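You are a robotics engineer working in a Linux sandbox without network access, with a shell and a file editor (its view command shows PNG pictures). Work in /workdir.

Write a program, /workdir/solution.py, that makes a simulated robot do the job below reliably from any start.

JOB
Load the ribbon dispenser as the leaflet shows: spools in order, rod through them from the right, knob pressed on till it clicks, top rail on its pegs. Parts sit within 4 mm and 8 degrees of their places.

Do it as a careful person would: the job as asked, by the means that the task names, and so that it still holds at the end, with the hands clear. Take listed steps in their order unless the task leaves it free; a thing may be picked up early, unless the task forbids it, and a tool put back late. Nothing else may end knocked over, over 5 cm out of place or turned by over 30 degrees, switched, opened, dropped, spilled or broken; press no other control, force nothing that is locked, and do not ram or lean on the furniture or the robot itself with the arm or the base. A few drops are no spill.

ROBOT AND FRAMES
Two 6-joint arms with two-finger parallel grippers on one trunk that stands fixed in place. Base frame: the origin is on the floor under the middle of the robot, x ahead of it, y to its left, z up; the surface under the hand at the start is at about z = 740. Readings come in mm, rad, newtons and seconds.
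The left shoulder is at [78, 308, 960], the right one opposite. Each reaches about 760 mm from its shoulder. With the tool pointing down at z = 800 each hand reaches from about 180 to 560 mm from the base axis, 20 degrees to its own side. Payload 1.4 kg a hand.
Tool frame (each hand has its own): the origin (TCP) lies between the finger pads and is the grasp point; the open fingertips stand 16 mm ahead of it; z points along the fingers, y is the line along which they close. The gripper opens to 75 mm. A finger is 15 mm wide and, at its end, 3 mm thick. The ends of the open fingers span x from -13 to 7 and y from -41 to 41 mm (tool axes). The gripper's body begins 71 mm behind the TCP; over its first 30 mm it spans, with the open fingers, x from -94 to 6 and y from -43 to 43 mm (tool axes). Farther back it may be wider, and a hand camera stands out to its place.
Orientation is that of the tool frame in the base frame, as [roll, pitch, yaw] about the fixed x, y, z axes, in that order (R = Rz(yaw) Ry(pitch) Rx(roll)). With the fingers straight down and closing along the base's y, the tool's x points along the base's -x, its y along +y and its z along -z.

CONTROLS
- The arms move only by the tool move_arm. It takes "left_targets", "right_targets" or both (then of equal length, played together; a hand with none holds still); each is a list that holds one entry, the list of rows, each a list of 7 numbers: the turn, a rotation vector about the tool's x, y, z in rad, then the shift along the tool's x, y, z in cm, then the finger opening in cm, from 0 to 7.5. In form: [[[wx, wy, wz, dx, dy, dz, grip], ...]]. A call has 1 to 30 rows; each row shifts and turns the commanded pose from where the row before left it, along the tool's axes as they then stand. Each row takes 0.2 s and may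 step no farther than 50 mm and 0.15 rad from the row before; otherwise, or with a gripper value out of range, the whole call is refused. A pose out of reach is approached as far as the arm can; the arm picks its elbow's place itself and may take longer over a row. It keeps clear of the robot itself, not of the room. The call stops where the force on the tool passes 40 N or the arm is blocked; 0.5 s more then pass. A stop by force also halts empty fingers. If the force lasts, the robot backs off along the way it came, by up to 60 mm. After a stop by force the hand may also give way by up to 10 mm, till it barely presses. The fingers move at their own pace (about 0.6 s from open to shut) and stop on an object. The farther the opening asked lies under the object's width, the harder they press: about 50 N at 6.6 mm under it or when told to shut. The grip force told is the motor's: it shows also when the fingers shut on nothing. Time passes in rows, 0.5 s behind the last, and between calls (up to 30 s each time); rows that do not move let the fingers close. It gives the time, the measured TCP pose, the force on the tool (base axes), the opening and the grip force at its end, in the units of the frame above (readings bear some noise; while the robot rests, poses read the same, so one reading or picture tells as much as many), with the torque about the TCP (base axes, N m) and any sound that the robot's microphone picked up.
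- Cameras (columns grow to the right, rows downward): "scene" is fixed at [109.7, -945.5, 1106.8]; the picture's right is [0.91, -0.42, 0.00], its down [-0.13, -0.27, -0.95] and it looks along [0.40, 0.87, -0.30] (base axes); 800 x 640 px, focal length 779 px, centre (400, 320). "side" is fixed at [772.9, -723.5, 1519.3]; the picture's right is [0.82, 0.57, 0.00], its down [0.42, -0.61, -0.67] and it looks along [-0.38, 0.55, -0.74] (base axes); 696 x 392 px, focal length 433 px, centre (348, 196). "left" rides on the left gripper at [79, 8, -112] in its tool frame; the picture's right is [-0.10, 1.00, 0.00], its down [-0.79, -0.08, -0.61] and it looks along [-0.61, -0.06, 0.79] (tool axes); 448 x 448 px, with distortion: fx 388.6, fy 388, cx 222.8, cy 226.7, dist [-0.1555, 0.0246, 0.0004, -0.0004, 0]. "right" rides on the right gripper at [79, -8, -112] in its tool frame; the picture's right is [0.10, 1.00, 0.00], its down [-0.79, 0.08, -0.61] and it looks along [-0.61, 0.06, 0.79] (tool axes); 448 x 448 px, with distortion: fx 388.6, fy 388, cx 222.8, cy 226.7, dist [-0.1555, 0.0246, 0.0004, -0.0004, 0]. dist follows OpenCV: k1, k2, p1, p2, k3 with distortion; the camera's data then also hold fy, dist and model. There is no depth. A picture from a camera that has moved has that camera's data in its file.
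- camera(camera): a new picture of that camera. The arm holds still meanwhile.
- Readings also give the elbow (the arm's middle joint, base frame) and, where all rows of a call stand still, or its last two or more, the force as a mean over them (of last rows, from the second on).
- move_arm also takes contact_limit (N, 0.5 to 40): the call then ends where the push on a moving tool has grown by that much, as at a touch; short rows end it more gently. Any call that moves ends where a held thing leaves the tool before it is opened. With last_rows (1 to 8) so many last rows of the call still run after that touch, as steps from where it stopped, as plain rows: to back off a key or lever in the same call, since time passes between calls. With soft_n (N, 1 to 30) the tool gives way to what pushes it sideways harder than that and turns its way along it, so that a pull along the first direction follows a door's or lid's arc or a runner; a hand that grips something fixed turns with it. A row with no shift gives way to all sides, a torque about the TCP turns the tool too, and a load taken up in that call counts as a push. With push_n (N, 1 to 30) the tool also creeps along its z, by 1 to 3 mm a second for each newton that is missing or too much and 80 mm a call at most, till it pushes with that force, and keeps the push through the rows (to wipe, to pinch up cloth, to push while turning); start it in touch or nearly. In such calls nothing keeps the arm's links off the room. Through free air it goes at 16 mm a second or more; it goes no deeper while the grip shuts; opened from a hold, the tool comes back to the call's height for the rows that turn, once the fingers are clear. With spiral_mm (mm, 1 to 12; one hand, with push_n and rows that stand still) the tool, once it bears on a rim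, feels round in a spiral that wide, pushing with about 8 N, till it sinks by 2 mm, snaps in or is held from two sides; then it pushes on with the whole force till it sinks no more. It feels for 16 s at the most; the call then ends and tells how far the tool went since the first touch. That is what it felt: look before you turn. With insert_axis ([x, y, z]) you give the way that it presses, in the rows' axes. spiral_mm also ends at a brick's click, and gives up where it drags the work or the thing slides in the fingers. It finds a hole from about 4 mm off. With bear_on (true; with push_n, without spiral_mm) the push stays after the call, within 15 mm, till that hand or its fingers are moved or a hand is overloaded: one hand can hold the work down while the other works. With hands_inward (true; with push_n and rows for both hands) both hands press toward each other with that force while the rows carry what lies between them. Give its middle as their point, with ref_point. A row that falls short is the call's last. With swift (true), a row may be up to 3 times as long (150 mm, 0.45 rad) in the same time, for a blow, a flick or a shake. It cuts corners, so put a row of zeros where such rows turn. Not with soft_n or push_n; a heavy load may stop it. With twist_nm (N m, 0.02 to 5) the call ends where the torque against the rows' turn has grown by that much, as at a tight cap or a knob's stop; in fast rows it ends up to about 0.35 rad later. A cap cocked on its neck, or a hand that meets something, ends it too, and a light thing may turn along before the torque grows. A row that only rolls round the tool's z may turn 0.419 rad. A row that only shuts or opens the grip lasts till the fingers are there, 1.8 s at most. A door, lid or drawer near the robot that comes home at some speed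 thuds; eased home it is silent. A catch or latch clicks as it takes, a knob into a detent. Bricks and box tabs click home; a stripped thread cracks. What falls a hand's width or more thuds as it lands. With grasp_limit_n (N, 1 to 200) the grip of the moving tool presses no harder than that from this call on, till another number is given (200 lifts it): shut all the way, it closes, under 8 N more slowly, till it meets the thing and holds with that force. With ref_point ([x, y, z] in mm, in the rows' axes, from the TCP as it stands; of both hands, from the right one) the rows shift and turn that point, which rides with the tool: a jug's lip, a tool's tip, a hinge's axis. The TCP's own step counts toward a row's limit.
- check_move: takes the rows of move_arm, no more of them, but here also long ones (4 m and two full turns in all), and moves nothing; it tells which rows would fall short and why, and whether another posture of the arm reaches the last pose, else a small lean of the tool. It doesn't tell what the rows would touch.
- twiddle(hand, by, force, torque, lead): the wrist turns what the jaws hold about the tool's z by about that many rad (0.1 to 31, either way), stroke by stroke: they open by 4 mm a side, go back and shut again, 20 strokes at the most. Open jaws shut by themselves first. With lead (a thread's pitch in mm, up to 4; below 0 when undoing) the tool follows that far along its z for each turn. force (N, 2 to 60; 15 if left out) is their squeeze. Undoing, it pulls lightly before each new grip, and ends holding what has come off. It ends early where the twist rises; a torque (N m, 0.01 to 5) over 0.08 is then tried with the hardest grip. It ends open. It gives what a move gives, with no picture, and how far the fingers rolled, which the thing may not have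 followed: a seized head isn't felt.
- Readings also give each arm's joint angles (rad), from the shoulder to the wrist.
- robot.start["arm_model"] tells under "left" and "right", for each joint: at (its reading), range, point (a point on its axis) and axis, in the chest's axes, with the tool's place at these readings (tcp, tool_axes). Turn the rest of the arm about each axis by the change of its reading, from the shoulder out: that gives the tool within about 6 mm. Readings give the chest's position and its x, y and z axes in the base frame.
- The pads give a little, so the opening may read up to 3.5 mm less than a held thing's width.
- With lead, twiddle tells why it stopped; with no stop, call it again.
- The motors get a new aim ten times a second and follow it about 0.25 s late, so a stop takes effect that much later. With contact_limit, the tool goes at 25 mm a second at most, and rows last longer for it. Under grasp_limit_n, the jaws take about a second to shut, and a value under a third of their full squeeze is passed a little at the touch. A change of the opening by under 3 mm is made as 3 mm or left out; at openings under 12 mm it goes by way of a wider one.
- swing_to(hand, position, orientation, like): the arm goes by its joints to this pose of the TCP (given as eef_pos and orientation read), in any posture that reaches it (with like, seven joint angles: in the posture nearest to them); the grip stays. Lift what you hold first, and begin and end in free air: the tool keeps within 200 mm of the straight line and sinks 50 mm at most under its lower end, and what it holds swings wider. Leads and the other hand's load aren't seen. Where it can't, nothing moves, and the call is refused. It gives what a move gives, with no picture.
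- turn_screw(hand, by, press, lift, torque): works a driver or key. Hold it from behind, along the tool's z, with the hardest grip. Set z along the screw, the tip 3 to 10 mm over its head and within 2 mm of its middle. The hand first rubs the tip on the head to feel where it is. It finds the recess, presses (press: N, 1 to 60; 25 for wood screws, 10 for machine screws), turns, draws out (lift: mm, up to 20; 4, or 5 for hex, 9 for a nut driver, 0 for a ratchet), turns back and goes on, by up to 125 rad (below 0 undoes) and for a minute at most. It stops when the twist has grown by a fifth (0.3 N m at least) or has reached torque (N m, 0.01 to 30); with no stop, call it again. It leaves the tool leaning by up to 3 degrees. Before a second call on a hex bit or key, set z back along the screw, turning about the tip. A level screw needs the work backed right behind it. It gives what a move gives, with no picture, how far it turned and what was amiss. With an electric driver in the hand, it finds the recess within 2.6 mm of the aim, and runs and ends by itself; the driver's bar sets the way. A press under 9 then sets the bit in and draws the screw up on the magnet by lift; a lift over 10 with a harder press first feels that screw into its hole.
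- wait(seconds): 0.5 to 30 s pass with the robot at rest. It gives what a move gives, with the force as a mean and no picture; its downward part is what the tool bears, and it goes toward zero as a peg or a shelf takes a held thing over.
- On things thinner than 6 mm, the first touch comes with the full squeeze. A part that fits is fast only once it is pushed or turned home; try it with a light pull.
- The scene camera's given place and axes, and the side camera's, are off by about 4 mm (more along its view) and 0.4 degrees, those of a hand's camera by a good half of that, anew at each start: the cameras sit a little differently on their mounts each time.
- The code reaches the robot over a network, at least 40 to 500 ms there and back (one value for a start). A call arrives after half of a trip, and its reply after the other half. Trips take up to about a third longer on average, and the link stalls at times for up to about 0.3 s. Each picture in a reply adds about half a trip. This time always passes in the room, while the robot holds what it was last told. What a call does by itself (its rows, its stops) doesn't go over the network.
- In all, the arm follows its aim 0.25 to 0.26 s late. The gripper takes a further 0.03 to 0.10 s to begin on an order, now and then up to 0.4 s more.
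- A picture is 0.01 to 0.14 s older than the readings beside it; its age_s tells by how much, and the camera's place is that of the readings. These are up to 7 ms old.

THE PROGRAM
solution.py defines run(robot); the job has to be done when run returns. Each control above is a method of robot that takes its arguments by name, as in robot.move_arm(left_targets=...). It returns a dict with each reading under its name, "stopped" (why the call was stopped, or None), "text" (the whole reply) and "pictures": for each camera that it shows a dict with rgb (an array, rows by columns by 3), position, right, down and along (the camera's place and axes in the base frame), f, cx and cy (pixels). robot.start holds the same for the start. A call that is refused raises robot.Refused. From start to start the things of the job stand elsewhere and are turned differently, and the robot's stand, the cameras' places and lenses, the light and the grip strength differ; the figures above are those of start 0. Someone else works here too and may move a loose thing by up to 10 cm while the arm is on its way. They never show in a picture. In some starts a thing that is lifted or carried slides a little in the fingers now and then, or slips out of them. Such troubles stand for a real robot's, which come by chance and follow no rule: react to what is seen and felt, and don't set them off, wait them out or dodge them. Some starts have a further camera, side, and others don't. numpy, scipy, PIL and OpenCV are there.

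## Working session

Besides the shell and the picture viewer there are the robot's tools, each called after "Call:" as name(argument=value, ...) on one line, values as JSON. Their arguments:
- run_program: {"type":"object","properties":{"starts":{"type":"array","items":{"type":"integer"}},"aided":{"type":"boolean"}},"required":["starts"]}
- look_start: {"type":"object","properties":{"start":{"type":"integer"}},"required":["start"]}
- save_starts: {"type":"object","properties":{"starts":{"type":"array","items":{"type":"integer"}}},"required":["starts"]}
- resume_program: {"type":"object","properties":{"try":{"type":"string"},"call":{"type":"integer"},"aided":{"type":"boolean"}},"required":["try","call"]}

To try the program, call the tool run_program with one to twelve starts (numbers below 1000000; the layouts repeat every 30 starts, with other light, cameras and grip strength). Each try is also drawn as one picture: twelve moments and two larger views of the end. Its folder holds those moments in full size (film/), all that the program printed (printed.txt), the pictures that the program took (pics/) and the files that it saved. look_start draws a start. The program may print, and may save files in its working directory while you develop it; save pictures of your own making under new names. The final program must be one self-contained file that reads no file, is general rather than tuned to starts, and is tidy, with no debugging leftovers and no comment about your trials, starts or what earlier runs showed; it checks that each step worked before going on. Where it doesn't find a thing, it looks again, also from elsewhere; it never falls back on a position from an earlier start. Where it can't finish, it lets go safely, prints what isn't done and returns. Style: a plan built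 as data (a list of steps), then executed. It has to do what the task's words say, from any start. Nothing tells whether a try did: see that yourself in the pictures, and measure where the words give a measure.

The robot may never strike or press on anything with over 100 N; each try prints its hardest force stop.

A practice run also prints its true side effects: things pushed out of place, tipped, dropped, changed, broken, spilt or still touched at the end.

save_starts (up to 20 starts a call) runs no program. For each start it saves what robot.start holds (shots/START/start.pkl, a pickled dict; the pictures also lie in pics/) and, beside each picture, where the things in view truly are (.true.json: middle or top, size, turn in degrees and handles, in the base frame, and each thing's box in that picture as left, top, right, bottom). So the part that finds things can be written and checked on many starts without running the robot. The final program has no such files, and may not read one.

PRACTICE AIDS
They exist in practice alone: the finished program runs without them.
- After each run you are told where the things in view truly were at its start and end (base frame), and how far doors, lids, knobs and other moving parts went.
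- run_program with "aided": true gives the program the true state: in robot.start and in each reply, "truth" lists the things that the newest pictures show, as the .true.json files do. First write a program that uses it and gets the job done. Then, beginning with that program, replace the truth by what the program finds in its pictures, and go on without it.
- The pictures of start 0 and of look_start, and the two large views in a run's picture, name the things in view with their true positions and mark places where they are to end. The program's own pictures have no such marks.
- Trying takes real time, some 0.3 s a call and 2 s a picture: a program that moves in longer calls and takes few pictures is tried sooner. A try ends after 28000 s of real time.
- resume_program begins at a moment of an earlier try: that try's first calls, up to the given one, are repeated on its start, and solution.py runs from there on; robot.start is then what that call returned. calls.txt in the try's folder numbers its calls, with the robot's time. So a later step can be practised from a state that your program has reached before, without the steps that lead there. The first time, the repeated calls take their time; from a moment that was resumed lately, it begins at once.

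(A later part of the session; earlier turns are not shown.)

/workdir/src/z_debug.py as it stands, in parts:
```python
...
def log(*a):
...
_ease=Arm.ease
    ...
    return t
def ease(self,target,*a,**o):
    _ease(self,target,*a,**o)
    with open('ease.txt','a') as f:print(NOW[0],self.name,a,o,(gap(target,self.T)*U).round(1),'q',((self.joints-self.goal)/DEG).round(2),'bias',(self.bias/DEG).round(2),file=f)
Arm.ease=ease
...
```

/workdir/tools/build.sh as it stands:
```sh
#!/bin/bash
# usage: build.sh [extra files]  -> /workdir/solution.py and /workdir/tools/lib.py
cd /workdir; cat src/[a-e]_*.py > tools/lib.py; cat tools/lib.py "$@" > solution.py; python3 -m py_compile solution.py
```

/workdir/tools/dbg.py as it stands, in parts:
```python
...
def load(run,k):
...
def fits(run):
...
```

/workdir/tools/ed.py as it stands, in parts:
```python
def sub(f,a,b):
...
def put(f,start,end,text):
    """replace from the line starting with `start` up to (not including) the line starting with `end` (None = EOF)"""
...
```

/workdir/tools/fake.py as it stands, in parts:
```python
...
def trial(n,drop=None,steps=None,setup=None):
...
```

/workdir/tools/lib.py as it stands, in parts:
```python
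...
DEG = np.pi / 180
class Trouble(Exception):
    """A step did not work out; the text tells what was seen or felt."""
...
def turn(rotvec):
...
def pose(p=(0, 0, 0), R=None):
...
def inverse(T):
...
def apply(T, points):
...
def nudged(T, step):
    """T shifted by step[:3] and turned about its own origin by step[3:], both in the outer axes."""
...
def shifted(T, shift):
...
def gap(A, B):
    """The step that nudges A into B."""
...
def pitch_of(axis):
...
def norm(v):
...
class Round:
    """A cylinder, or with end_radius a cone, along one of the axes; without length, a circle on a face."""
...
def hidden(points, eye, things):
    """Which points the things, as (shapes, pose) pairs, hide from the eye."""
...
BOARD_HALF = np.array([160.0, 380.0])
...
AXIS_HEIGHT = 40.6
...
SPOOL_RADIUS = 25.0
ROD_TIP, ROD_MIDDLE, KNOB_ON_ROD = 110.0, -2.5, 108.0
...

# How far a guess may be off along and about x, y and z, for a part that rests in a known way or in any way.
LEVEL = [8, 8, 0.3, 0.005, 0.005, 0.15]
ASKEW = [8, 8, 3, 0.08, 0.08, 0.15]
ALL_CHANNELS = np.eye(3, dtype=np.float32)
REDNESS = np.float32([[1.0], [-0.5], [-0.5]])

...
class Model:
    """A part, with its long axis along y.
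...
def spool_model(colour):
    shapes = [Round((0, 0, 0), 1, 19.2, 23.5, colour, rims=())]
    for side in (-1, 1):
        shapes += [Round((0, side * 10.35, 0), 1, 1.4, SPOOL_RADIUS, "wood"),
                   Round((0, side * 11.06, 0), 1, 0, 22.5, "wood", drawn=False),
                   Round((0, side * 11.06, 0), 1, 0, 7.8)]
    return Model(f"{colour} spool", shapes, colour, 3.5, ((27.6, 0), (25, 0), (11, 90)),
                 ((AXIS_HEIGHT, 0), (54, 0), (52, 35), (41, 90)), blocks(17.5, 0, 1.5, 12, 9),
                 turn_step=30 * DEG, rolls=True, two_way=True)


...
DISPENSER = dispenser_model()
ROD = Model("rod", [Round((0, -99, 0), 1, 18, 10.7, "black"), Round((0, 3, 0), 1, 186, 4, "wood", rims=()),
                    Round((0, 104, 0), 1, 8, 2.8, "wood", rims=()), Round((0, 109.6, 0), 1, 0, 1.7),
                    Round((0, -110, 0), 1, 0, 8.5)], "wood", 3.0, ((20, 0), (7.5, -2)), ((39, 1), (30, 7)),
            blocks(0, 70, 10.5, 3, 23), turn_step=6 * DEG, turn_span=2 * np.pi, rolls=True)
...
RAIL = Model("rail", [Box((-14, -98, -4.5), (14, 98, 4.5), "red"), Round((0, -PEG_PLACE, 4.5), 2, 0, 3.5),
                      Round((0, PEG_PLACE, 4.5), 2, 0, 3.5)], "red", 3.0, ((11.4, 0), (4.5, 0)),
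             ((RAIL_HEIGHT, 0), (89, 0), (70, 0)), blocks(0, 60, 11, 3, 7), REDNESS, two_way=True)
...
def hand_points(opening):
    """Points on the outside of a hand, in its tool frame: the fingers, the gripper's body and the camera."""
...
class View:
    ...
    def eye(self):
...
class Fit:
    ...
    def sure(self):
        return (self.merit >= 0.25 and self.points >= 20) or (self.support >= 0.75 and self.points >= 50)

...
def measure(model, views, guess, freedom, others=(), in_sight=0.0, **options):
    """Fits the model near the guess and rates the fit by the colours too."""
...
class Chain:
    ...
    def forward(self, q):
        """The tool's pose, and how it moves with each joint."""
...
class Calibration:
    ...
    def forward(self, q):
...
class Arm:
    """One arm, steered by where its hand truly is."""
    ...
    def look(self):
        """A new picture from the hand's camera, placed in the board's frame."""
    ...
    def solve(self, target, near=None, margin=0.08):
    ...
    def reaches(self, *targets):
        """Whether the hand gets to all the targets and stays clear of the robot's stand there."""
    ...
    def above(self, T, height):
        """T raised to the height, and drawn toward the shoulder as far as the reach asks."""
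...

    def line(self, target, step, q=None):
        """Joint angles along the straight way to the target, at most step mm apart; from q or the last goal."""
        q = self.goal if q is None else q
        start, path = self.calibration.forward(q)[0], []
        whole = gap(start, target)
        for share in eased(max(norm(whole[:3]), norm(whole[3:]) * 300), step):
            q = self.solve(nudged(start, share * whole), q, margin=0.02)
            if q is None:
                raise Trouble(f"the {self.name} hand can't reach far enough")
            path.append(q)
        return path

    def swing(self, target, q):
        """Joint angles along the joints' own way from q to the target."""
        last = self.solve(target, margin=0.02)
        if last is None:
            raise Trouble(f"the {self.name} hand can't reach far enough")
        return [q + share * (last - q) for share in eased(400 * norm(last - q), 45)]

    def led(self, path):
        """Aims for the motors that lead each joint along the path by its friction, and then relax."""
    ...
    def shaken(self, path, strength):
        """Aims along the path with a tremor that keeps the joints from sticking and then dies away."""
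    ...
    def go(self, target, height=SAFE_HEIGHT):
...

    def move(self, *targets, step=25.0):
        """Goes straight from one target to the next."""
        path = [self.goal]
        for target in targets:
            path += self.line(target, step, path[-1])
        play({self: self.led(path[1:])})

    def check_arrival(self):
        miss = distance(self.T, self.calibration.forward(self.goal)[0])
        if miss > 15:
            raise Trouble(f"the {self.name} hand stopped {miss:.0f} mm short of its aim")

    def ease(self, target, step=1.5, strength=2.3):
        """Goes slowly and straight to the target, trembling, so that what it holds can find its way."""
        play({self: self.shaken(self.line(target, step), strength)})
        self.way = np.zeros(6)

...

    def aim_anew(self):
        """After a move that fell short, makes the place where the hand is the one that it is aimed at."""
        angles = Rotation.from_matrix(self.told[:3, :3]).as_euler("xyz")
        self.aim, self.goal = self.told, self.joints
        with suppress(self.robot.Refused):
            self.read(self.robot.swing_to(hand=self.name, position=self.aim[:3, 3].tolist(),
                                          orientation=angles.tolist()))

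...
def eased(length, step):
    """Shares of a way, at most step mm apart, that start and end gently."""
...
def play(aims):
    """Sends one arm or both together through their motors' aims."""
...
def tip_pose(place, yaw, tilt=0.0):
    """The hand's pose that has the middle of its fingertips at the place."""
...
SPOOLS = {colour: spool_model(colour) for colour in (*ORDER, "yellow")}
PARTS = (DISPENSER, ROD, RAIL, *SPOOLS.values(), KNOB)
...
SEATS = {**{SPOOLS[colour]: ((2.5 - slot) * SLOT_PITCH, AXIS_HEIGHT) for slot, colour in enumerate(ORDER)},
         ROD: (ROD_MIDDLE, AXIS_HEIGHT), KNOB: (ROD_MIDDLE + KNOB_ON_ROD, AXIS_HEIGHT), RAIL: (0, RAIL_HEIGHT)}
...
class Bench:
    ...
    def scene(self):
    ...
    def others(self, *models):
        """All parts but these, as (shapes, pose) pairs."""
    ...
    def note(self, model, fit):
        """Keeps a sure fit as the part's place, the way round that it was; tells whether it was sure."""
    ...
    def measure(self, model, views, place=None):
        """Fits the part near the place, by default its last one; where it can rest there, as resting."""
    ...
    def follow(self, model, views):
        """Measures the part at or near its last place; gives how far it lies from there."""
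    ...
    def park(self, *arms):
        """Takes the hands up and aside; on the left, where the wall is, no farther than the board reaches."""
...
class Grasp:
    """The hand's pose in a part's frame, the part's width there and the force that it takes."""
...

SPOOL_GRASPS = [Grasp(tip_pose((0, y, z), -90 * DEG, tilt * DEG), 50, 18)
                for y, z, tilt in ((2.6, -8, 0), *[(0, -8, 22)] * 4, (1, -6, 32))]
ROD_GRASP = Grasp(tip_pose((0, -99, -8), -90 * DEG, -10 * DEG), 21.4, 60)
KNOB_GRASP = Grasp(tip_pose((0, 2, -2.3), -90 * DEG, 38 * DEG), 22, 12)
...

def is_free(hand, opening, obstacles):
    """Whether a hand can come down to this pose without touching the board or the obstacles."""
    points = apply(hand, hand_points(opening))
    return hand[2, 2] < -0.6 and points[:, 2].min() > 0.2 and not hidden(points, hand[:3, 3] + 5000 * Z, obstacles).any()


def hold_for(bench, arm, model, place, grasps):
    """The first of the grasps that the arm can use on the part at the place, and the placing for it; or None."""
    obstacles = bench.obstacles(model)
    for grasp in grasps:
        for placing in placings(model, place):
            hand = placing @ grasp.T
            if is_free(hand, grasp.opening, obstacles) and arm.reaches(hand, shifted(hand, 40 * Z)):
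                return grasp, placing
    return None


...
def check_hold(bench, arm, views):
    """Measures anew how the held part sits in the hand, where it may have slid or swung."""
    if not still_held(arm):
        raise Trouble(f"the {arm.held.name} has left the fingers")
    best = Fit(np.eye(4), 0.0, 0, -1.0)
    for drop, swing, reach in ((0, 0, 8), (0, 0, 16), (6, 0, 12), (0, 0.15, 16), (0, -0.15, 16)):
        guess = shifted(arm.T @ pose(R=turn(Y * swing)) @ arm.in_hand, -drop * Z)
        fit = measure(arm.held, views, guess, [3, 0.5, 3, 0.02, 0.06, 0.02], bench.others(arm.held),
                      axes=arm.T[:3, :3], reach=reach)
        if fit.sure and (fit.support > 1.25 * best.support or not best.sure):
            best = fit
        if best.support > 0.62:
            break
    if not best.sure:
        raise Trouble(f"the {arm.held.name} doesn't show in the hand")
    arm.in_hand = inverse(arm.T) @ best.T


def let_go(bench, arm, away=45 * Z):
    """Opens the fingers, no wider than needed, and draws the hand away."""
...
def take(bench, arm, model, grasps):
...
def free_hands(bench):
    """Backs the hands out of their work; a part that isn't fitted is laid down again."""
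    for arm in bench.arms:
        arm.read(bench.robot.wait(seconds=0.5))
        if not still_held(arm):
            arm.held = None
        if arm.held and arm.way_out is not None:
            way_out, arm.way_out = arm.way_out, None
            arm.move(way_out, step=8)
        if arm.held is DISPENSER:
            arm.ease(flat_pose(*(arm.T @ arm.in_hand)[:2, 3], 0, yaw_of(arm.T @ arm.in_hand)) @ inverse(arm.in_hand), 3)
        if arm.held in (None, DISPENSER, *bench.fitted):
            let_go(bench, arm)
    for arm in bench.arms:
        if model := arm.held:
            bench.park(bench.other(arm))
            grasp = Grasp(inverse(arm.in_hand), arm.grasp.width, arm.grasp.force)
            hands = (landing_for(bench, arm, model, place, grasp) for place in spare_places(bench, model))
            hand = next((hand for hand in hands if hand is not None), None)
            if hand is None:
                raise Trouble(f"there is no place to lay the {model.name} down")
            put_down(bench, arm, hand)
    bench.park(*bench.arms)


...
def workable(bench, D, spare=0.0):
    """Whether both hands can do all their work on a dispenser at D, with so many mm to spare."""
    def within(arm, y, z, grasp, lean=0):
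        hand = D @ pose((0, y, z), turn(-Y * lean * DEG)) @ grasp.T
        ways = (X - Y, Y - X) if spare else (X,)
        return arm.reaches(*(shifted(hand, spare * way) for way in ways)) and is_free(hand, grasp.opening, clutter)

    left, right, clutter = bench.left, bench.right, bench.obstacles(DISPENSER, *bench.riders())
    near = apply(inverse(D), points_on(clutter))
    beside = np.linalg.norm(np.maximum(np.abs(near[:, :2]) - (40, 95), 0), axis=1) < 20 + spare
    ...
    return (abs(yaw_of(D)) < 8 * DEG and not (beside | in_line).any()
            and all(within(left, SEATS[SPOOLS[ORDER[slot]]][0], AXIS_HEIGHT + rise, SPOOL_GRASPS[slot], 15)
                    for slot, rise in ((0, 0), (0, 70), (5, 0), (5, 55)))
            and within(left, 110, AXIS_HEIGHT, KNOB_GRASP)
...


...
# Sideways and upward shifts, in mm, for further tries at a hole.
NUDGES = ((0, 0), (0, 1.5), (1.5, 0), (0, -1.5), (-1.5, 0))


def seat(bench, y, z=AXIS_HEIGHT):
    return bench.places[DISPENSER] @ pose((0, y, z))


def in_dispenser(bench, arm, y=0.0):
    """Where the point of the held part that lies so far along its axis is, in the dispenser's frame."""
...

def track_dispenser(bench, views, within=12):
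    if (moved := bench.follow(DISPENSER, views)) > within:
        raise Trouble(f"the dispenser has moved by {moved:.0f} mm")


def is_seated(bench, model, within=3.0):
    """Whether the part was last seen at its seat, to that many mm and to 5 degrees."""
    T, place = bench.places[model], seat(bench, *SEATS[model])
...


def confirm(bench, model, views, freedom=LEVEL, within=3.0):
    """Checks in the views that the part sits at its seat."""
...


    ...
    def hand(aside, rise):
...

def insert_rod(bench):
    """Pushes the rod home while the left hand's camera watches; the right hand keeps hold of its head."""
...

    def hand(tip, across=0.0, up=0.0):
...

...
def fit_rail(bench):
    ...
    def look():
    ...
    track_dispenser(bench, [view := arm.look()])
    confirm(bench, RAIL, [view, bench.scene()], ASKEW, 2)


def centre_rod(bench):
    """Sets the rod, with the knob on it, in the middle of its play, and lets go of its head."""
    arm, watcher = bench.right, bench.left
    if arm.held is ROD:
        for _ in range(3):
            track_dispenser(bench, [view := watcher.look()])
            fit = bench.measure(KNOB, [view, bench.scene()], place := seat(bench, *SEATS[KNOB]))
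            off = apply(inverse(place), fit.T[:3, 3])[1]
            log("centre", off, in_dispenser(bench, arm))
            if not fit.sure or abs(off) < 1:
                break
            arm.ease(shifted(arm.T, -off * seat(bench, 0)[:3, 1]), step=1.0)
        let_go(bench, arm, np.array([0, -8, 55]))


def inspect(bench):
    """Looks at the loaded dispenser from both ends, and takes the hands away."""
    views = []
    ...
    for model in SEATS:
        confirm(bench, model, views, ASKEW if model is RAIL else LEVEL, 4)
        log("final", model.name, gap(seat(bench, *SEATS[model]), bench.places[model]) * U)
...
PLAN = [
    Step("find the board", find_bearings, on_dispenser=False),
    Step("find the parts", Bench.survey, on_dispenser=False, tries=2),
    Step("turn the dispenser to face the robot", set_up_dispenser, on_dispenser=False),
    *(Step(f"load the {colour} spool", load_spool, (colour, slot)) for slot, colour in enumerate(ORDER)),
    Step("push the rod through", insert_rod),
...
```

View /workdir/tmp/a.png

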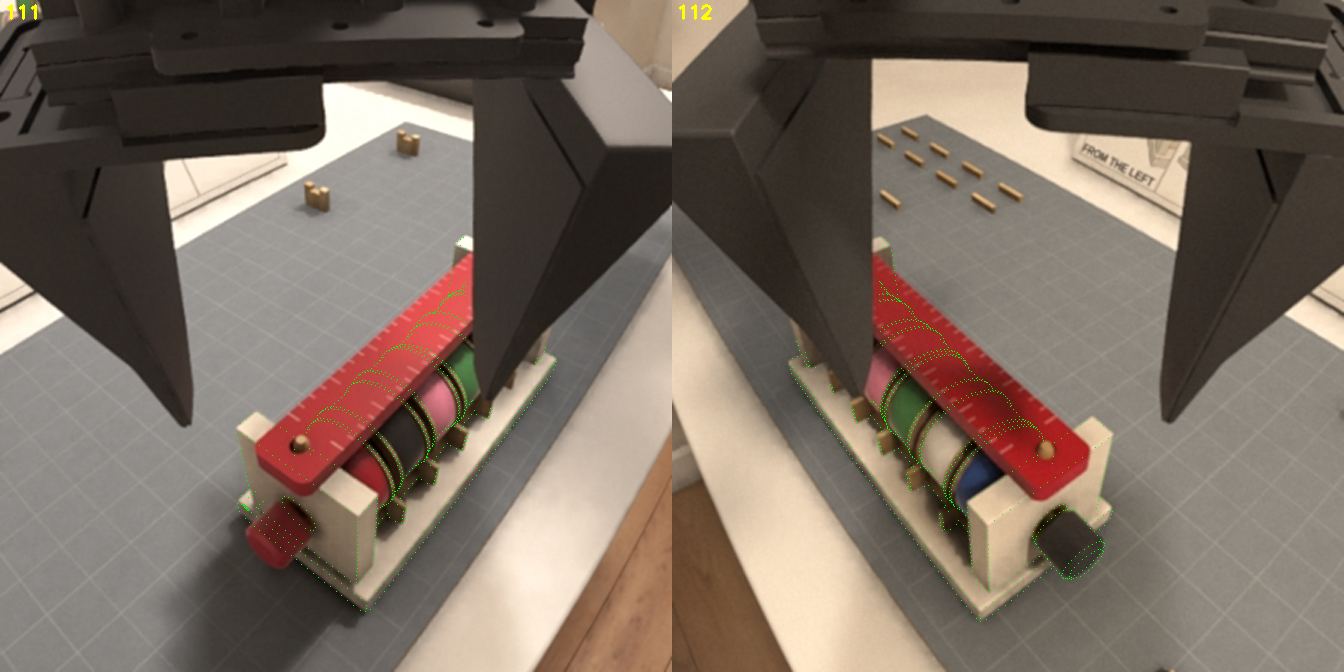

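```bash
cd /workdir/tools; python3 - <<'E'
from ed import *
sub('b','''                   Round((0, side * 11.06, 0), 1, 0, 22.5, "wood", drawn=False),
                   Round((0, side * 11.06, 0), 1, 0, 7.8)]
    return Model(f"{colour} spool", shapes, colour, 3.5, ((27.6, 0), (25, 0), (11, 90)),''','''                   Round((0, side * 11.06, 0), 1, 0, 22, "wood", drawn=False),
                   Round((0, side * 11.06, 0), 1, 0, 15, colour, drawn=False),
                   *(Round((0, side * 11.06, 0), 1, 0, radius) for radius in (7.8, 11, 19))]
    return Model(f"{colour} spool", shapes, colour, 3.5, ((27.6, 0), (25, 0), (11, 90), (16.5, 77)),''')
E
./build.sh >/dev/null; cat > ../tmp/t1.py <<'E'
import sys;sys.path.insert(0,'/workdir/tools')
from dbg import *
M={m.name:m for m in PARTS}
for run in sys.argv[1:]:
    F=fits(run);D=None;seen=set()
    for n,vs,T,s,me in F:
        if n=='dispenser' and s>.7:D=T
        if 'spool' in n and len(vs)==1 and (n,vs[0]) not in seen and T[2,3]>45:
            seen.add((n,vs[0]));v=load(run,vs[0])
            f=measure(M[n],[v],T,[3,.5,3,.02,.1,.02],[(DISPENSER.shapes,D)],axes=v.hand[:3,:3])
            print(run[-2:],vs[0],n[:5],'z%.0f'%T[2,3],'old %.2f %.2f new %.2f %.2f n%d'%(s,me,f.support,f.merit,f.points),(gap(T,f.T)*U).round(1),'pitch %.1f'%(pitch_of(f.T[:3,1])/DEG*np.sign(f.T[1,1])))
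E
python3 ../tmp/t1.py 025_start33 025_start35 2>/dev/null
```

```text
33 37 red s z102 old 0.76 0.62 new 0.85 0.72 n146 [ 0.  0.  0. -0. -0.  0.] pitch 0.1
33 38 red s z60 old 0.43 0.24 new 0.62 0.39 n66 [-0.   1.2 -0.1 -0.3  0.   0. ] pitch 0.1
33 39 red s z62 old 0.57 0.23 new 0.60 0.27 n62 [-0.1  0.5  1.3 -3.7 -0.  -0. ] pitch -6.1
33 40 red s z59 old 0.56 0.32 new 0.55 0.37 n56 [-0.  -0.   0.4 -3.1 -0.  -0. ] pitch -3.5
33 41 red s z62 old 0.58 0.35 new 0.58 0.40 n62 [-0.  -0.1  0.3 -3.2 -0.   0.1] pitch -3.2
33 53 red s z102 old 0.78 0.64 new 0.85 0.73 n149 [-0.  -0.2 -0.5  0.2  0.   0. ] pitch -0.3
33 54 red s z59 old 0.67 0.47 new 0.68 0.45 n66 [ 0.   0.5  0.4  0.4  0.  -0. ] pitch 0.6
33 58 black z107 old 0.78 0.55 new 0.85 0.62 n151 [ 0.  -0.  -0.  -0.2 -0.  -0.1] pitch 0.1
33 59 black z60 old 0.83 0.47 new 0.79 0.43 n121 [-0.  -0.  -0.  -0.1 -0.  -0. ] pitch -0.2
33 63 pink  z109 old 0.78 0.62 new 0.85 0.70 n148 [ 0.   0.1  0.1  0.  -0.  -0. ] pitch -0.1
33 64 pink  z60 old 0.68 0.52 new 0.43 0.22 n148 [ 0.   0.3  0.   0.2 -0.   0. ] pitch 0.3
33 68 green z104 old 0.77 0.54 new 0.85 0.70 n151 [ 0.  -0.1 -0.1 -0.1 -0.   0. ] pitch 0.3
33 69 green z61 old 0.78 0.57 new 0.62 0.42 n151 [ 0.   0.2  0.1 -0.1 -0.  -0. ] pitch -0.0
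33 73 white z108 old 0.74 0.23 new 0.82 0.19 n150 [ 0.   0.1  0.   0.1  0.  -0. ] pitch -0.2
33 74 white z59 old 0.82 0.54 new 0.66 0.24 n153 [ 0.  -0.1  0.  -0.4 -0.  -0. ] pitch -1.6
33 78 blue  z106 old 0.86 0.81 new 0.89 0.85 n151 [ 0.  -0.   0.  -0.  -0.  -0.1] pitch 0.1
33 79 blue  z60 old 0.81 0.72 new 0.65 0.35 n151 [ 0.  -0.1 -0.  -0.1 -0.  -0.1] pitch -0.2
35 15 red s z102 old 0.73 0.60 new 0.83 0.72 n145 [-0.  -0.1 -0.1 -0.1  0.  -0. ] pitch 0.1
35 16 red s z59 old 0.41 0.29 new 0.56 0.38 n66 [ 0.   0.9  0.8 -2.1  0.   0.1] pitch -0.0
35 20 black z104 old 0.73 0.50 new 0.83 0.58 n149 [-0.  -0.1 -0.1 -0.1 -0.   0. ] pitch 0.5
35 21 black z60 old 0.71 0.33 new 0.73 0.35 n113 [-0.1 -0.6 -0.3 -0.5 -0.  -0.1] pitch 0.2
35 25 pink  z106 old 0.72 0.54 new 0.76 0.63 n151 [-0.   0.1  0.  -0.3 -0.   0.1] pitch -0.1
35 26 pink  z60 old 0.64 0.48 new 0.34 0.16 n154 [-0.  -0.2 -0.  -0.3 -0.   0.1] pitch 0.1
35 30 green z108 old 0.79 0.53 new 0.86 0.71 n153 [-0.  -0.1 -0.1 -0.3 -0.  -0. ] pitch 0.3
35 31 green z61 old 0.71 0.49 new 0.61 0.39 n153 [-0.   0.1 -0.  -0.4 -0.  -0.1] pitch -0.1
35 32 green z60 old 0.67 0.46 new 0.57 0.35 n152 [-0.   0.2  0.  -0.4 -0.  -0. ] pitch -0.5
35 36 white z107 old 0.78 0.21 new 0.87 0.25 n150 [-0.   0.1  0.1 -0.1 -0.  -0. ] pitch 0.2
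35 37 white z59 old 0.83 0.14 new 0.65 0.07 n152 [-0.1  1.2  0.3  1.   0.  -0.2] pitch 5.3
35 41 blue  z107 old 0.88 0.84 new 0.92 0.89 n152 [ 0.  -0.2 -0.1 -0.2 -0.  -0.1] pitch 0.2
35 42 blue  z61 old 0.77 0.73 new 0.61 0.32 n152 [ 0.1 -0.6 -0.2 -0.4 -0.  -0. ] pitch 0.0
```

```bash
cd /workdir/runs; cat 02[2-5]_*/log.txt | grep -E "  fit " | awk '{n=NF; s=$(n-4); m=$(n-2); if (s<0.6 && m>=0.25) print}' | sed 's/  */ /g' | cut -c1-110 | head -50; echo; cat 02[2-5]_*/log.txt | grep -E "  fit " | awk '{n=NF; s=$(n-4); m=$(n-2); if (s>=0.6 && m<0.25) print}' | sed 's/  */ /g' | cut -c1-110 | head -30
```

```text
266/701 fit knob [-0.1 -0.2 0.7 0.1 -0. -0.1] sup 0.50 merit 0.42 n 32
270/709 fit knob [ 0. 0.4 0.2 -0.6 0. -0.1] sup 0.39 merit 0.34 n 31
44/134 fit dispenser [-1.7 0.4 -0.4 0.2 0.4 0.2] sup 0.54 merit 0.44 n 597
266/704 fit rod [-0. -0.1 0. 0. 0. -0.1] sup 0.58 merit 0.47 n 97
266/704 fit rod [-0.1 -0.1 -4.2 -2.4 -0. -0. ] sup 0.46 merit 0.35 n 98
277/730 fit knob [ 0.2 0. -0. 0.7 -0. -0.2] sup 0.52 merit 0.50 n 67
283/742 fit knob [ 0.3 -1.7 4.4 0.6 0. -0.1] sup 0.39 merit 0.29 n 36
287/752 fit knob [ 0.2 -0.4 -0.2 2.1 0. 0.1] sup 0.57 merit 0.43 n 35
287/752 fit knob [ 0.1 -0.3 -0.2 2.1 0. 0.1] sup 0.57 merit 0.43 n 35
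331/871 fit knob [-1.2 0.7 1.1 -0. 0. -2.9] sup 0.42 merit 0.28 n 279
351/925 fit rod [ 0.2 1.4 -0.2 -1.7 -0. -0.3] sup 0.52 merit 0.32 n 86
351/925 fit rod [ 0.2 1.4 -0.2 -1.7 -0. -0.3] sup 0.51 merit 0.31 n 86
358/941 fit knob [-0.3 -0.4 1.5 -0. 0. 0.9] sup 0.57 merit 0.54 n 68
364/953 fit knob [-0.1 1.4 0.6 -1.5 -0. -0.1] sup 0.42 merit 0.34 n 31
364/953 fit knob [-0.1 1.3 0.6 -1.5 -0. -0.1] sup 0.42 merit 0.34 n 31
447/1138 fit knob [-0.2 -0.6 1.7 -5.3 0.9 0. ] sup 0.36 merit 0.30 n 70
76/186 fit red spool [ 0.1 -0.5 -0.5 2.2 -0. 0.1] sup 0.47 merit 0.32 n 58
76/186 fit red spool [ 0.1 -0.5 -0.5 2.1 0. 0. ] sup 0.45 merit 0.31 n 58
76/186 fit red spool [ 0. 0.8 1.3 -4.1 0. -0.2] sup 0.47 merit 0.33 n 55
64/163 fit red spool [ 0.1 1.1 0.9 -4. 0. -0.3] sup 0.46 merit 0.27 n 54
74/198 fit red spool [ 0.2 -0.3 0.6 -1.2 -0. 0.3] sup 0.51 merit 0.33 n 55
74/198 fit red spool [ 0.1 -0. 0.3 -0.3 -0. 0.1] sup 0.51 merit 0.32 n 55
74/198 fit red spool [ 0.1 1.4 1.9 -6.7 -0. -0.1] sup 0.46 merit 0.30 n 54
74/198 fit red spool [-0. -0.8 -0.3 2.7 0. 0.2] sup 0.50 merit 0.26 n 56
80/216 fit red spool [-0. 0.2 -0.3 0.8 0. 0. ] sup 0.53 merit 0.34 n 55
80/216 fit red spool [-0. 0.2 -0.3 0.8 0. 0. ] sup 0.53 merit 0.34 n 55
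80/216 fit red spool [-0. 1.5 1.6 -6.1 -0. -0.1] sup 0.54 merit 0.35 n 54
91/255 fit red spool [-0.1 0.4 0.3 -0. 0. -0.1] sup 0.59 merit 0.35 n 54
91/255 fit red spool [-0.1 0.4 0.3 -0. 0. -0.1] sup 0.59 merit 0.35 n 54
91/255 fit red spool [-0. 1.5 1.9 -6.6 -0.1 -0.1] sup 0.54 merit 0.35 n 54
143/367 fit red spool [ 0.2 0.2 2.4 -6.5 -0.1 -0.2] sup 0.50 merit 0.30 n 54
143/367 fit red spool [ 0. -2. -1.6 6.6 0.1 0. ] sup 0.53 merit 0.28 n 58
135/328 fit red spool [ 0.1 0.7 1.6 -4.1 0. -0.1] sup 0.53 merit 0.31 n 57
135/328 fit red spool [-0. -2. -1.8 6.9 -0. 0.2] sup 0.46 merit 0.25 n 59
143/356 fit red spool [ 0.1 1.4 2. -6.9 0. -0.2] sup 0.55 merit 0.35 n 53
143/356 fit red spool [-0.1 -1.4 -0.5 4.4 0. 0.1] sup 0.55 merit 0.30 n 58
150/380 fit red spool [-0. 0.4 -0.2 -0.3 -0. -0. ] sup 0.56 merit 0.32 n 50
150/380 fit red spool [ 0. 1.9 1.1 -7.2 -0. -0.1] sup 0.54 merit 0.32 n 50
158/407 fit red spool [ 0. 0.1 -0.1 0.1 0. -0. ] sup 0.58 merit 0.35 n 52
158/407 fit red spool [ 0. 0.1 -0.1 0.1 0. -0. ] sup 0.58 merit 0.35 n 52
158/407 fit red spool [ 0.1 1.6 1.3 -6.9 -0.1 -0.1] sup 0.56 merit 0.35 n 50
491/1192 fit rod [-1.4 0.2 0.3 -0.4 -0. 0.3] sup 0.46 merit 0.29 n 186
501/1246 fit rod [ 9.5 -2.8 -0. 0. -0. -5.6] sup 0.42 merit 0.29 n 144
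82/205 fit red spool [ 0.1 0.1 2.7 -6.6 0. -0. ] sup 0.49 merit 0.29 n 57
82/205 fit red spool [-0.1 -1.4 0.2 3. 0. 0.1] sup 0.43 merit 0.28 n 58
62/178 fit red spool [ 0.1 -0.6 -0.5 1.9 -0. -0. ] sup 0.41 merit 0.29 n 58
62/178 fit red spool [ 0.1 0.8 1.5 -4.1 0.1 -0.1] sup 0.39 merit 0.27 n 56

172/454 fit white spool [-0. 0.5 -0.3 0.2 0. -0. ] sup 0.81 merit 0.20 n 98
176/463 fit white spool [-0.2 -1.8 -2.4 4.6 0.1 -0. ] sup 0.85 merit 0.11 n 75
184/492 fit white spool [-0.1 -0.1 -2.1 0.2 0. -0.2] sup 0.89 merit 0.15 n 75
294/781 fit dispenser [ 2. -0.8 -0.1 -0. -0. -0.2] sup 0.81 merit 0.19 n 140
308/792 fit white spool [-0.1 0.2 -0. 0.1 0. 0.1] sup 0.67 merit 0.22 n 94
308/792 fit white spool [-0.1 0.2 -0. 0.1 0. 0.1] sup 0.67 merit 0.22 n 94
372/930 fit blue spool [ 0.1 0.2 0.1 1.1 0. -0.2] sup 0.85 merit 0.24 n 59
386/980 fit blue spool [-0.1 0.2 -0.1 0.7 0. 0. ] sup 0.72 merit 0.23 n 61
386/980 fit blue spool [-0.1 0.2 -0.1 0.7 0. 0. ] sup 0.74 merit 0.24 n 61
386/980 fit dispenser [-1.9 -1.5 0.1 -0.1 -0. -1.1] sup 0.68 merit 0.17 n 34
466/1191 fit dispenser [-0.2 -0.4 -0.1 0.1 -0. 0.1] sup 0.86 merit 0.22 n 49
305/765 fit white spool [ 0.1 0. 0. -0.1 -0. 0. ] sup 0.74 merit 0.23 n 96
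305/765 fit white spool [ 0.1 0. 0. -0.1 -0. 0. ] sup 0.73 merit 0.23 n 96
175/485 fit white spool [ 0. -0.1 0. 0.3 0. -0. ] sup 0.78 merit 0.21 n 96
179/494 fit white spool [-0. -1.7 -2.2 4.4 0.1 -0.2] sup 0.83 merit 0.14 n 76
```

```bash
cd /workdir/tools; python3 - <<'E'
from ed import *
sub('b','''        return (self.merit >= 0.25 and self.points >= 20) or (self.support >= 0.75 and self.points >= 50)''',
'''        return (self.support >= 0.53 and self.merit >= 0.25 and self.points >= 20
                or self.support >= 0.68 and self.merit >= 0.03 and self.points >= 50)''')
sub('b','''ASKEW = [8, 8, 3, 0.08, 0.08, 0.15]
''','''ASKEW = [8, 8, 3, 0.08, 0.08, 0.15]
SEATED = [1, 3, 0.3, 0.005, 0.005, 0.01]
''')
sub('b',"# How far a guess may be off along and about x, y and z, for a part that rests in a known way or in any way.",
"# How far a guess may be off along and about x, y and z: for a part that rests in a known way, for one that\n# lies anyhow, and for one that sits in the dispenser.")
put('c','    def line(self','    def swing(self','''    def line(self, target, step, q=None):
        """Joint angles along the straight way to the target, at most step mm apart; from q or the last goal."""
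        q = self.goal if q is None else q
        start, path = self.calibration.forward(q)[0], []
        whole = gap(start, target)
        for share in eased(max(norm(whole[:3]), norm(whole[3:]) * 300), step):
            q = self.solve(nudged(start, share * whole), q, margin=0.02)
            if q is None:
                raise Trouble(f"the {self.name} hand can't reach far enough")
            path.append(q)
        return path

    def lines(self, targets, step):
        path = [self.goal]
        for target in targets:
            path += self.line(target, step, path[-1])
        return path[1:]

''')
put('c','    def move(self','    def check_arrival','''    def move(self, *targets, step=25.0):
        """Goes straight from one target to the next."""
        play({self: self.led(self.lines(targets, step))})

''')
put('c','    def ease(self','    def aim_anew','''    def ease(self, *targets, step=1.5, strength=2.3):
        """Goes slowly from one target to the next, trembling, so that what it holds can find its way."""
        play({self: self.shaken(self.lines(targets, step), strength)})
        self.way = np.zeros(6)

    def settle(self, target, within=1.5):
        """Comes to rest at a near target in free air, as close as the joints allow."""
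        for _ in range(5):
            self.ease(target, step=6.0, strength=2.8)
            short = np.clip(self.goal - self.joints, -0.4 * DEG, 0.4 * DEG)
            self.bias = np.clip(self.bias + 0.3 * short, -0.6 * DEG, 0.6 * DEG)
            if norm(gap(self.T, target) * (1, 1, 0.6, 80, 80, 80)) < within:
                break

''')
sub('z','''def ease(self,target,*a,**o):
    _ease(self,target,*a,**o)
''','''def ease(self,*ts,**o):
    _ease(self,*ts,**o);target=ts[-1];a=len(ts)
''')
sub('d','''@ inverse(arm.in_hand), 3)
''','''@ inverse(arm.in_hand), step=3)
''')
sub('d','''SPOOL_GRASPS = [Grasp(tip_pose((0, y, z), -90 * DEG, tilt * DEG), 50, 18)
                for y, z, tilt in ((2.6, -8, 0), *[(0, -8, 22)] * 4, (1, -6, 32))]
ROD_GRASP = Grasp(tip_pose((0, -99, -8), -90 * DEG, -10 * DEG), 21.4, 60)''','''SPOOL_GRASPS = [Grasp(tip_pose((0, y, z), -90 * DEG, tilt * DEG), 50, 30)
                for y, z, tilt in ((3, -12, 0), *[(-0.5, -12, 22)] * 4, (1, -6, 32))]
ROD_GRASP = Grasp(tip_pose((0, -100.5, -8), -90 * DEG), 21.4, 60)''')
put('d','def is_free','def hold_for','''def is_free(hand, opening, obstacles):
    """Whether a hand can come down to this pose clear of the board, the obstacles and what stands beyond the board."""
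    points = apply(hand, hand_points(opening))
    beyond = (points[:, :2] * (1, -1) > BOARD_HALF + 45).any(1)
    return (hand[2, 2] < -0.6 and (points[:, 2] > np.where(beyond, 85, 0.2)).all()
            and not hidden(points, hand[:3, 3] + 5000 * Z, obstacles).any())


''')
sub('d','''    for drop, swing, reach in ((0, 0, 8), (0, 0, 16), (6, 0, 12), (0, 0.15, 16), (0, -0.15, 16)):
        guess = shifted(arm.T @ pose(R=turn(Y * swing)) @ arm.in_hand, -drop * Z)
        fit = measure(arm.held, views, guess, [3, 0.5, 3, 0.02, 0.06, 0.02], bench.others(arm.held),
                      axes=arm.T[:3, :3], reach=reach)
        if fit.sure and (fit.support > 1.25 * best.support or not best.sure):
            best = fit
        if best.support > 0.62:
            break''','''    for drop, swing in ((0, 0), (2, 0), (6, 0), (11, 0), *((3, k * angle) for angle in (9, 20, 35) for k in (1, -1))):
        guess = shifted(arm.T @ pose(R=turn(Y * swing * DEG)) @ arm.in_hand, -drop * Z)
        fit = measure(arm.held, views, guess, [3, 0.5, 3, 0.02, 0.06, 0.02], bench.others(arm.held),
                      axes=arm.T[:3, :3], reach=16 if drop else 8)
        if fit.sure and (fit.support > 1.2 * best.support or not best.sure):
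            best = fit
        if best.support > 0.66:
            break''')
put('d','def track_dispenser','def is_seated','''def track_dispenser(bench, views, within=12):
    """Measures the dispenser anew, where the views hold enough of it."""
    if bench.measure(DISPENSER, views).points >= 50 and (moved := bench.follow(DISPENSER, views)) > within:
        raise Trouble(f"the dispenser has moved by {moved:.0f} mm")


''')
put('d','def confirm','def insert_rod','''def confirm(bench, model, views, within=4.0):
    """Checks in the views that the part sits at its seat."""
    place = seat(bench, *SEATS[model])
    freedom = {ROD: SEATED, RAIL: ASKEW}.get(model, np.maximum(SEATED, [0, 0, 0, 0, 0, 0.05]))
    fit = measure(model, views, place, freedom, bench.others(model), axes=place[:3, :3])
    if not (bench.note(model, fit) and is_seated(bench, model, within)):
        bench.fitted.discard(model)
        raise Trouble(f"the {model.name} doesn't sit in its place")
    bench.fitted.add(model)


def load_spool(bench, colour, slot):
    """Lowers the spool tipped, so that one flange dips into the slot first and leads it in along the divider."""
    arm, spool = bench.left, SPOOLS[colour]
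    side, wide, tip, drop = SPOOL_ENTRIES[slot]

    def hand(aside, rise, pitch=0.0):
        foot = seat(bench, SEATS[spool][0] + side * aside, AXIS_HEIGHT - SPOOL_RADIUS + rise)
        return foot @ pose(R=turn(X * side * pitch * DEG)) @ pose(SPOOL_RADIUS * Z) @ lean @ inverse(arm.in_hand)

    if is_seated(bench, spool):
        return bench.fitted.add(spool)
    bench.park(bench.right)
    take(bench, arm, spool, [SPOOL_GRASPS[slot]])
    for lean in (pose(R=turn(-Y * roll * DEG)) for roll in (0, 8, 15, -8, 22)):
        if arm.reaches(hand(0, 0), hand(0, 20, tip), hand(0, 62)):
            break
    arm.go(arm.above(hand(-wide, 65), 0))
    arm.way_out = arm.T
    for nudge in (0, 1.5, -1.5):
        arm.settle(arm.above(hand(-wide, 65), 0))
        check_hold(bench, arm, [view := arm.look()])
        track_dispenser(bench, [view])
        if not is_free(hand(0, drop + 2), arm.opening + 8, bench.others(spool)):
            raise Trouble(f"the {spool.name} has swung round in the fingers")
        arm.settle(arm.above(hand(-wide, 63), 0))
        arm.ease(hand(-wide, 30), step=5)
        arm.settle(hand(-1.5, 20, tip))
        arm.ease(hand(nudge + 1.8, 16.5, tip), hand(nudge + 1.8, 11.5, tip), hand(nudge - 2.2, 10, tip),
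                 hand(nudge - 1, 6, tip), step=1.2)
        log("entry", in_dispenser(bench, arm) - (0, *SEATS[spool]), arm.force)
        if in_dispenser(bench, arm)[2] < AXIS_HEIGHT + 10:
            break
        arm.ease(hand(-wide, 22), hand(-wide, 62), step=6)
    else:
        raise Trouble(f"the {spool.name} stays on top of a divider")
    arm.ease(hand(0, drop), step=4)
    let_go(bench, arm, np.array([0, -2 if slot == 0 else 0, 45]))
    track_dispenser(bench, [view := arm.look()])
    confirm(bench, spool, [view])


''')
sub('d','''NUDGES = ((0, 0), (0, 1.5), (1.5, 0), (0, -1.5), (-1.5, 0))
''','''NUDGES = ((0, 0), (0, 1.5), (1.5, 0), (0, -1.5), (-1.5, 0))

# For each slot: the side (1 is left) to which the spool's foot is tipped, how far from that side it comes down,
# by how many degrees it is tipped, and how far above its seat it is let go.
SPOOL_ENTRIES = ((1, 7, 5, 1), *[(1, 4, 7, 1)] * 4, (-1, 1.7, 3, 4))
''')
sub('d','''    confirm(bench, RAIL, [view, bench.scene()], ASKEW, 2)''','''    confirm(bench, RAIL, [view, bench.scene()], 2.5)''')
sub('d','''        confirm(bench, model, views, ASKEW if model is RAIL else LEVEL, 4)''','''        confirm(bench, model, views)''')
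put('d','def centre_rod','def inspect','''def centre_rod(bench):
    """Sets the rod, with the knob on it, to its place within its play, and lets go of its head."""
    arm, watcher = bench.right, bench.left
    if arm.held is ROD:
        for _ in range(3):
            views = [watcher.look(), arm.look(), bench.scene()]
            track_dispenser(bench, views)
            check_hold(bench, arm, views)
            off = in_dispenser(bench, arm)[1] - ROD_MIDDLE
            log("centre", off, in_dispenser(bench, arm))
            if abs(off) < 0.8:
                break
            arm.ease(shifted(arm.calibration.forward(arm.goal)[0], -off * seat(bench, 0)[:3, 1]), step=1.0)
        let_go(bench, arm, np.array([0, -8, 55]))


''')
E
./build.sh >/dev/null; cat fake.py | head -70; python3 - <<'E'
from dbg import *
D=[(DISPENSER.shapes,np.eye(4))]
for slot in range(6):
    side,wide,tip,drop=SPOOL_ENTRIES[slot];y=(2.5-slot)*27
    oth=D+[(SPOOLS['red'].shapes,pose((0,(2.5-k)*27,40.6))) for k in range(slot)]
    out=[]
    for lean in (0,15):
        out.append([sw for sw in range(-40,41,2) if is_free(pose((0,y,40.6+drop+2))@pose(R=turn(-Y*lean*DEG))@pose(R=turn(X*sw*DEG))@SPOOL_GRASPS[slot].T,47+8,oth)])
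    print(slot,[(o[0],o[-1],len(o)) if o else None for o in out])
E
```

```text
"""kinematic mock: fake.py layouts... [drop=part,x,y,yaw,rest] [rand=seed]"""
import lib
from dbg import *
import traceback
NAMES={'ribbon dispenser':DISPENSER,'spool rod':ROD,'red top rail':RAIL,'red end knob':KNOB,**{c+' satin spool':m for c,m in SPOOLS.items()}}
class Refused(Exception):pass
class V:
    def __init__(s,T):s.T=T;s.eye=T[:3,3]
class Fake:
    Refused=Refused
    def __init__(s,n):
        s.start,th=shot(n);s.B=tpose(th['grey project board'],746);s.world={}
        for k,m in NAMES.items():
            p=apply(inverse(s.B),th[k]['centre'])
            s.world[m]=flat_pose(p[0],p[1],0,np.radians(th[k]['yaw']-th['grey project board']['yaw'])) if m is DISPENSER else flat_pose(*p)
        s.cmd={h:read_pose(s.start,h) for h in('left','right')};s.q={h:np.array(s.start[h+'_joint angles']) for h in s.cmd}
        s.open={h:75. for h in s.cmd};s.held={};s.t=0;s.hits={};s.fitted={};s.drop=None;s.step='';s.near=999;s.calls=0
    def reply(s,stopped=None,text=''):
        r={'stopped':stopped,'text':text}
        for h,T in s.cmd.items():r.update({h+'_eef_pos':T[:3,3],h+'_orientation':Rotation.from_matrix(T[:3,:3]).as_euler('xyz'),h+'_joint angles':s.q[h],h+'_force':[0,0,0],h+'_grip_width':s.open[h]})
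        return r
    def hand(s,h):a=s.arms[h];return a.calibration.forward(s.q[h][a.chain.used])[0]
    def wait(s,**k):return s.reply()
    def swing_to(s,**k):return s.reply()
    def move_arm(s,**k):
        s.calls+=1;text=''
        for i in range(len(next(v for n,v in k.items() if 'targ' in n)[0])):
            s.t+=.2
            for h,a in s.arms.items():
                if h+'_targets' not in k:continue
                r=np.array(k[h+'_targets'][0][i]);assert norm(r[3:6])<=5 and norm(r[:3])<=.15 and 0<=r[6]<=7.5
                s.cmd[h]=s.cmd[h]@pose(r[3:6]*10,turn(r[:3]))
                q=solve_joints(a.chain.forward,s.cmd[h],s.q[h][a.chain.used],a.chain.range)
                if q is None:text+='out of reach\n'
                else:s.q[h][a.chain.used]=q
                T=s.hand(h)
                if r[6]==0 and h not in s.held and s.open[h]>0:
                    m=min(s.world,key=lambda m:np.linalg.norm(apply(s.world[m],(0,-99,0) if m is ROD else (0,0,20) if m is DISPENSER else 0*Z)-apply(T,10*Z)))
                    s.held[h]=(m,inverse(T)@s.world[m]);s.open[h]=57 if m is DISPENSER else {ROD:21,KNOB:21,RAIL:28}.get(m,49);s.z0=T[2,3]
                elif r[6]>0:
                    if h in s.held:
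                        m=s.held.pop(h)[0];W=s.world[m];p=apply(inverse(s.world[DISPENSER]),W[:3,3])
                        if m is DISPENSER:s.world[m]=flat_pose(*W[:2,3],0,yaw_of(W))
                        elif abs(p[0])<5 and abs(p[1])<112 and p[2]>30:
                            y={ROD:-2.5,KNOB:105.5,RAIL:0}.get(m,round((p[1]-13.5)/27)*27+13.5);s.fitted[m]=pose((0,y,78.5 if m is RAIL else 40.6));s.world[m]=s.world[DISPENSER]@s.fitted[m]
                        else:s.world[m]=flat_pose(*(W[:3,3]-Z),np.arctan2(-W[0,1],W[1,1]))
                    s.open[h]=r[6]*10
                if s.pressing:text+='heard: snap\n'*(i==0);continue
                skip=[]
                if h in s.held:
                    m,ih=s.held[h];s.world[m]=T@ih;skip=[m]
                    if m is DISPENSER:
                        for p,L in s.fitted.items():s.world[p]=s.world[m]@L
                        skip+=list(s.fitted)
                    elif s.drop and s.drop[0] is m and T[2,3]>s.z0+40:
                        s.world[m]=s.drop[1];s.drop=None;del s.held[h];s.open[h]=0;return s.reply('left the tool')
                    pts=apply(s.world[m],m.surface[0])
                    for o,W in s.world.items():
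                        if o in skip or (o is DISPENSER and abs(apply(inverse(W),s.world[m][:3,3])[0])<6) or (m is ROD and o in s.fitted) or (m is KNOB and o is ROD):continue
                        if inside(pts,o,W):s.hits[(s.step,'held '+m.name,o.name)]=1
                if i%2==0:
                    pts=apply(T,hand_points(s.open[h]+2))
                    if pts[:,2].min()<-2.5:s.hits[(s.step,h,'board')]=round(pts[:,2].min())
                    for o,W in s.world.items():
                        if o not in skip and inside(pts,o,W):s.hits[(s.step,h,o.name)]=s.hits.get((s.step,h,o.name),0)+1
            if i%3==0 and not s.pressing:
                P=[apply(s.hand(h),np.vstack([hand_points(75)[::3],[(-45,0,-z) for z in(100,150,200)]])) for h in s.cmd];d=cKDTree(P[0]).query(P[1])[0].min()
                if d<s.near:s.near=d;s.nearstep=s.step
        return s.reply(text=text)
def inside(p,o,W):
0 [(-40, 20, 31), (-40, 20, 21)]
1 [(-30, 40, 36), (-28, 36, 33)]
2 [(-30, 40, 36), (-28, 36, 33)]
3 [(-30, 40, 36), (-28, 36, 33)]
4 [(-30, 22, 27), (-28, 30, 30)]
5 [(-6, 6, 7), (-6, 12, 10)]
```

```bash
cd /workdir/tools; python3 - <<'E'
from ed import *
sub('d','for slot, rise in ((0, 0), (0, 70), (5, 0), (5, 55)))','for slot, rise in ((0, 0), (0, 70), (5, 0), (5, 65)))')
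sub('d','if arm.reaches(hand(0, 0), hand(0, 20, tip), hand(0, 62)):','if arm.reaches(hand(0, 0), hand(0, 20, tip), hand(0, 65)):')
E
./build.sh >/dev/null; sed -n 70,140p fake.py; (time timeout 550 python3 fake.py 0 2 3 5 7 11 13 18) 2>&1 | tail -40
```

```text
def inside(p,o,W):
    if np.linalg.norm(p-W[:3,3],axis=1).min()>125:return False
    p=apply(inverse(W),p)
    for sh in o.shapes:
        if isinstance(sh,Box):
            if ((p>np.add(sh.low,1.5))&(p<np.add(sh.high,-1.5))).all(1).any():return True
        elif sh.length>4:
            d=np.roll(p-sh.centre,-sh.axis,1)
            if ((abs(d[:,0])<sh.length/2-1.5)&(np.hypot(d[:,1],d[:,2])<sh.radius-1.5)).any():return True
    return False
R=None;VERB=False
def f_measure(m,views,guess,*a,**o):
    W=R.world[m]
    if distance(W,guess)>15:return Fit(guess,0,0)
    ax=W[:3,1]*(np.sign(W[:3,1]@guess[:3,1]) if m.turn_span==np.pi else 1)
    return Fit(pose(W[:3,3],turn(np.cross(guess[:3,1],ax))@guess[:3,:3]),1,100,1) if ax@guess[:3,1]>.9 else Fit(guess,0,0)
def f_find(m,views,rests,mid,half,others=()):
    return Fit(R.world[m],1,100,1) if (abs(R.world[m][:2,3]-mid)<half).all() else Fit(np.eye(4),0,0)
def bearings(b):
    b.board=R.B;b.left,b.right=b.arms=[Arm(R,h,R.B) for h in('left','right')];R.arms={a.name:a for a in b.arms}
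    for a in b.arms:a.calibration.state[3]=0
_sq=lib.squeeze_together
def sq(b):R.pressing=True;r=_sq(b);R.pressing=False;return r
_att=lib.attempt
def att(b,st):R.step=st.name;return _att(b,st)
lib.measure=f_measure;lib.find=f_find;lib.camera_mount=lambda *a:None;lib.log=lambda *a:VERB and print(*a);lib.U=U;lib.FRICTION=np.zeros(6)
lib.Arm.look=lambda s:V(s.T@s.mount);lib.Bench.scene=lambda s:None;lib.squeeze_together=sq;lib.attempt=att
lib.label_shows=lambda v,D:apply(inverse(R.world[DISPENSER]),v.eye)[0]<0
lib.hole_shows=lambda v,F:apply(inverse(R.world[KNOB]),F[:3,3])[1]<0
lib.PLAN[0].action=bearings
def trial(n,drop=None,steps=None,setup=None):
    global R
    R=Fake(n);R.pressing=False;R.drop=drop;b=Bench(R);t=time.time()
    if setup:setup(R)
    try:lib.carry_out(b,[lib.PLAN[k] for k in steps] if steps else lib.PLAN)
    except Exception:traceback.print_exc()
    print(n,'t %.0f cpu %.0f'%(R.t,time.time()-t),'fitted',len(R.fitted),'D',R.world[DISPENSER][:2,3].round(),'near %.0f'%R.near,R.nearstep[:12],R.hits or '',flush=True)
    return b
if __name__=='__main__':
    for n in sys.argv[1:]:trial(int(n))
load the white spool: the left hand can't reach far enough
load the white spool: the left hand can't reach far enough
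load the white spool: the left hand can't reach far enough
load the white spool: the left hand can't reach far enough
load the white spool: the left hand can't reach far enough
Not done: load the white spool; load the blue spool; push the rod through; press the knob on; centre the rod; put the rail on its pegs; check the whole
0 t 552 cpu 11 fitted 4 D [-25.  75.] near 106 load the whi 
2 t 479 cpu 7 fitted 9 D [ 5. 15.] near 50 push the rod 
3 t 492 cpu 9 fitted 9 D [-100.  -15.] near 50 push the rod 
5 t 495 cpu 9 fitted 9 D [-10.  60.] near 50 push the rod 
7 t 519 cpu 10 fitted 9 D [-70.  45.] near 50 push the rod 
11 t 491 cpu 8 fitted 9 D [-25. -30.] near 50 push the rod 
load the green spool: the left hand can't reach far enough
load the green spool: the left hand can't reach far enough
load the green spool: the left hand can't reach far enough
load the green spool: the left hand can't reach far enough
load the green spool: the left hand can't reach far enough
Not done: load the green spool; load the white spool; load the blue spool; push the rod through; press the knob on; centre the rod; put the rail on its pegs; check the whole
13 t 498 cpu 10 fitted 3 D [-70.  60.] near 106 load the gre 
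18 t 512 cpu 10 fitted 9 D [-10.  30.] near 50 push the rod 

real	1m14.466s
user	1m14.590s
sys	0m0.058s
```

```bash
cd /workdir/tools; cat > ../tmp/t2.py <<'E'
import sys;sys.path.insert(0,'/workdir/tools')
import fake,lib,traceback
from dbg import *
_l=lib.Arm.line
def line(s,t,step,q=None):
    try:return _l(s,t,step,q)
    except lib.Trouble:
        print([f.name+':'+(f.line or '')[:70] for f in traceback.extract_stack() if f.name=='load_spool'],(s.goal/DEG).round(),s.solve(t,margin=.02), s.solve(t,margin=0));raise
lib.Arm.line=line
lib.PLAN[6].tries=lib.PLAN[7].tries=1
for n in sys.argv[1:]:b=fake.trial(int(n))
print(b.left.chain.range/DEG)
E
python3 ../tmp/t2.py 0 13 2>&1 | cut -c1-250
```

```text
['load_spool:arm.settle(hand(-1.5, 20, tip))'] [ 52.  61.  48.  53.  76. -35.] None None
load the white spool: the left hand can't reach far enough
Not done: load the white spool; load the blue spool; push the rod through; press the knob on; centre the rod; put the rail on its pegs; check the whole
0 t 301 cpu 7 fitted 4 D [-25.  75.] near 106 find the par 
['load_spool:arm.go(arm.above(hand(-wide, 65), 0))'] [ 19.  67.  48.  66.  90. 110.] [ 0.94  1.03  0.69  1.34  1.67 -0.62] [ 0.94  1.03  0.69  1.34  1.67 -0.62]
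['load_spool:arm.settle(hand(-1.5, 20, tip))'] [ 52.  61.  48.  53.  76. -34.] None None
load the green spool: the left hand can't reach far enough
Not done: load the green spool; load the white spool; load the blue spool; push the rod through; press the knob on; centre the rod; put the rail on its pegs; check the whole
13 t 237 cpu 5 fitted 3 D [-70.  60.] near 106 find the par 
[[-148.  173.]
 [ -88.  118.]
 [   2.  175.]
 [ -88.   88.]
 [   2.  178.]
 [-118.  118.]]
```

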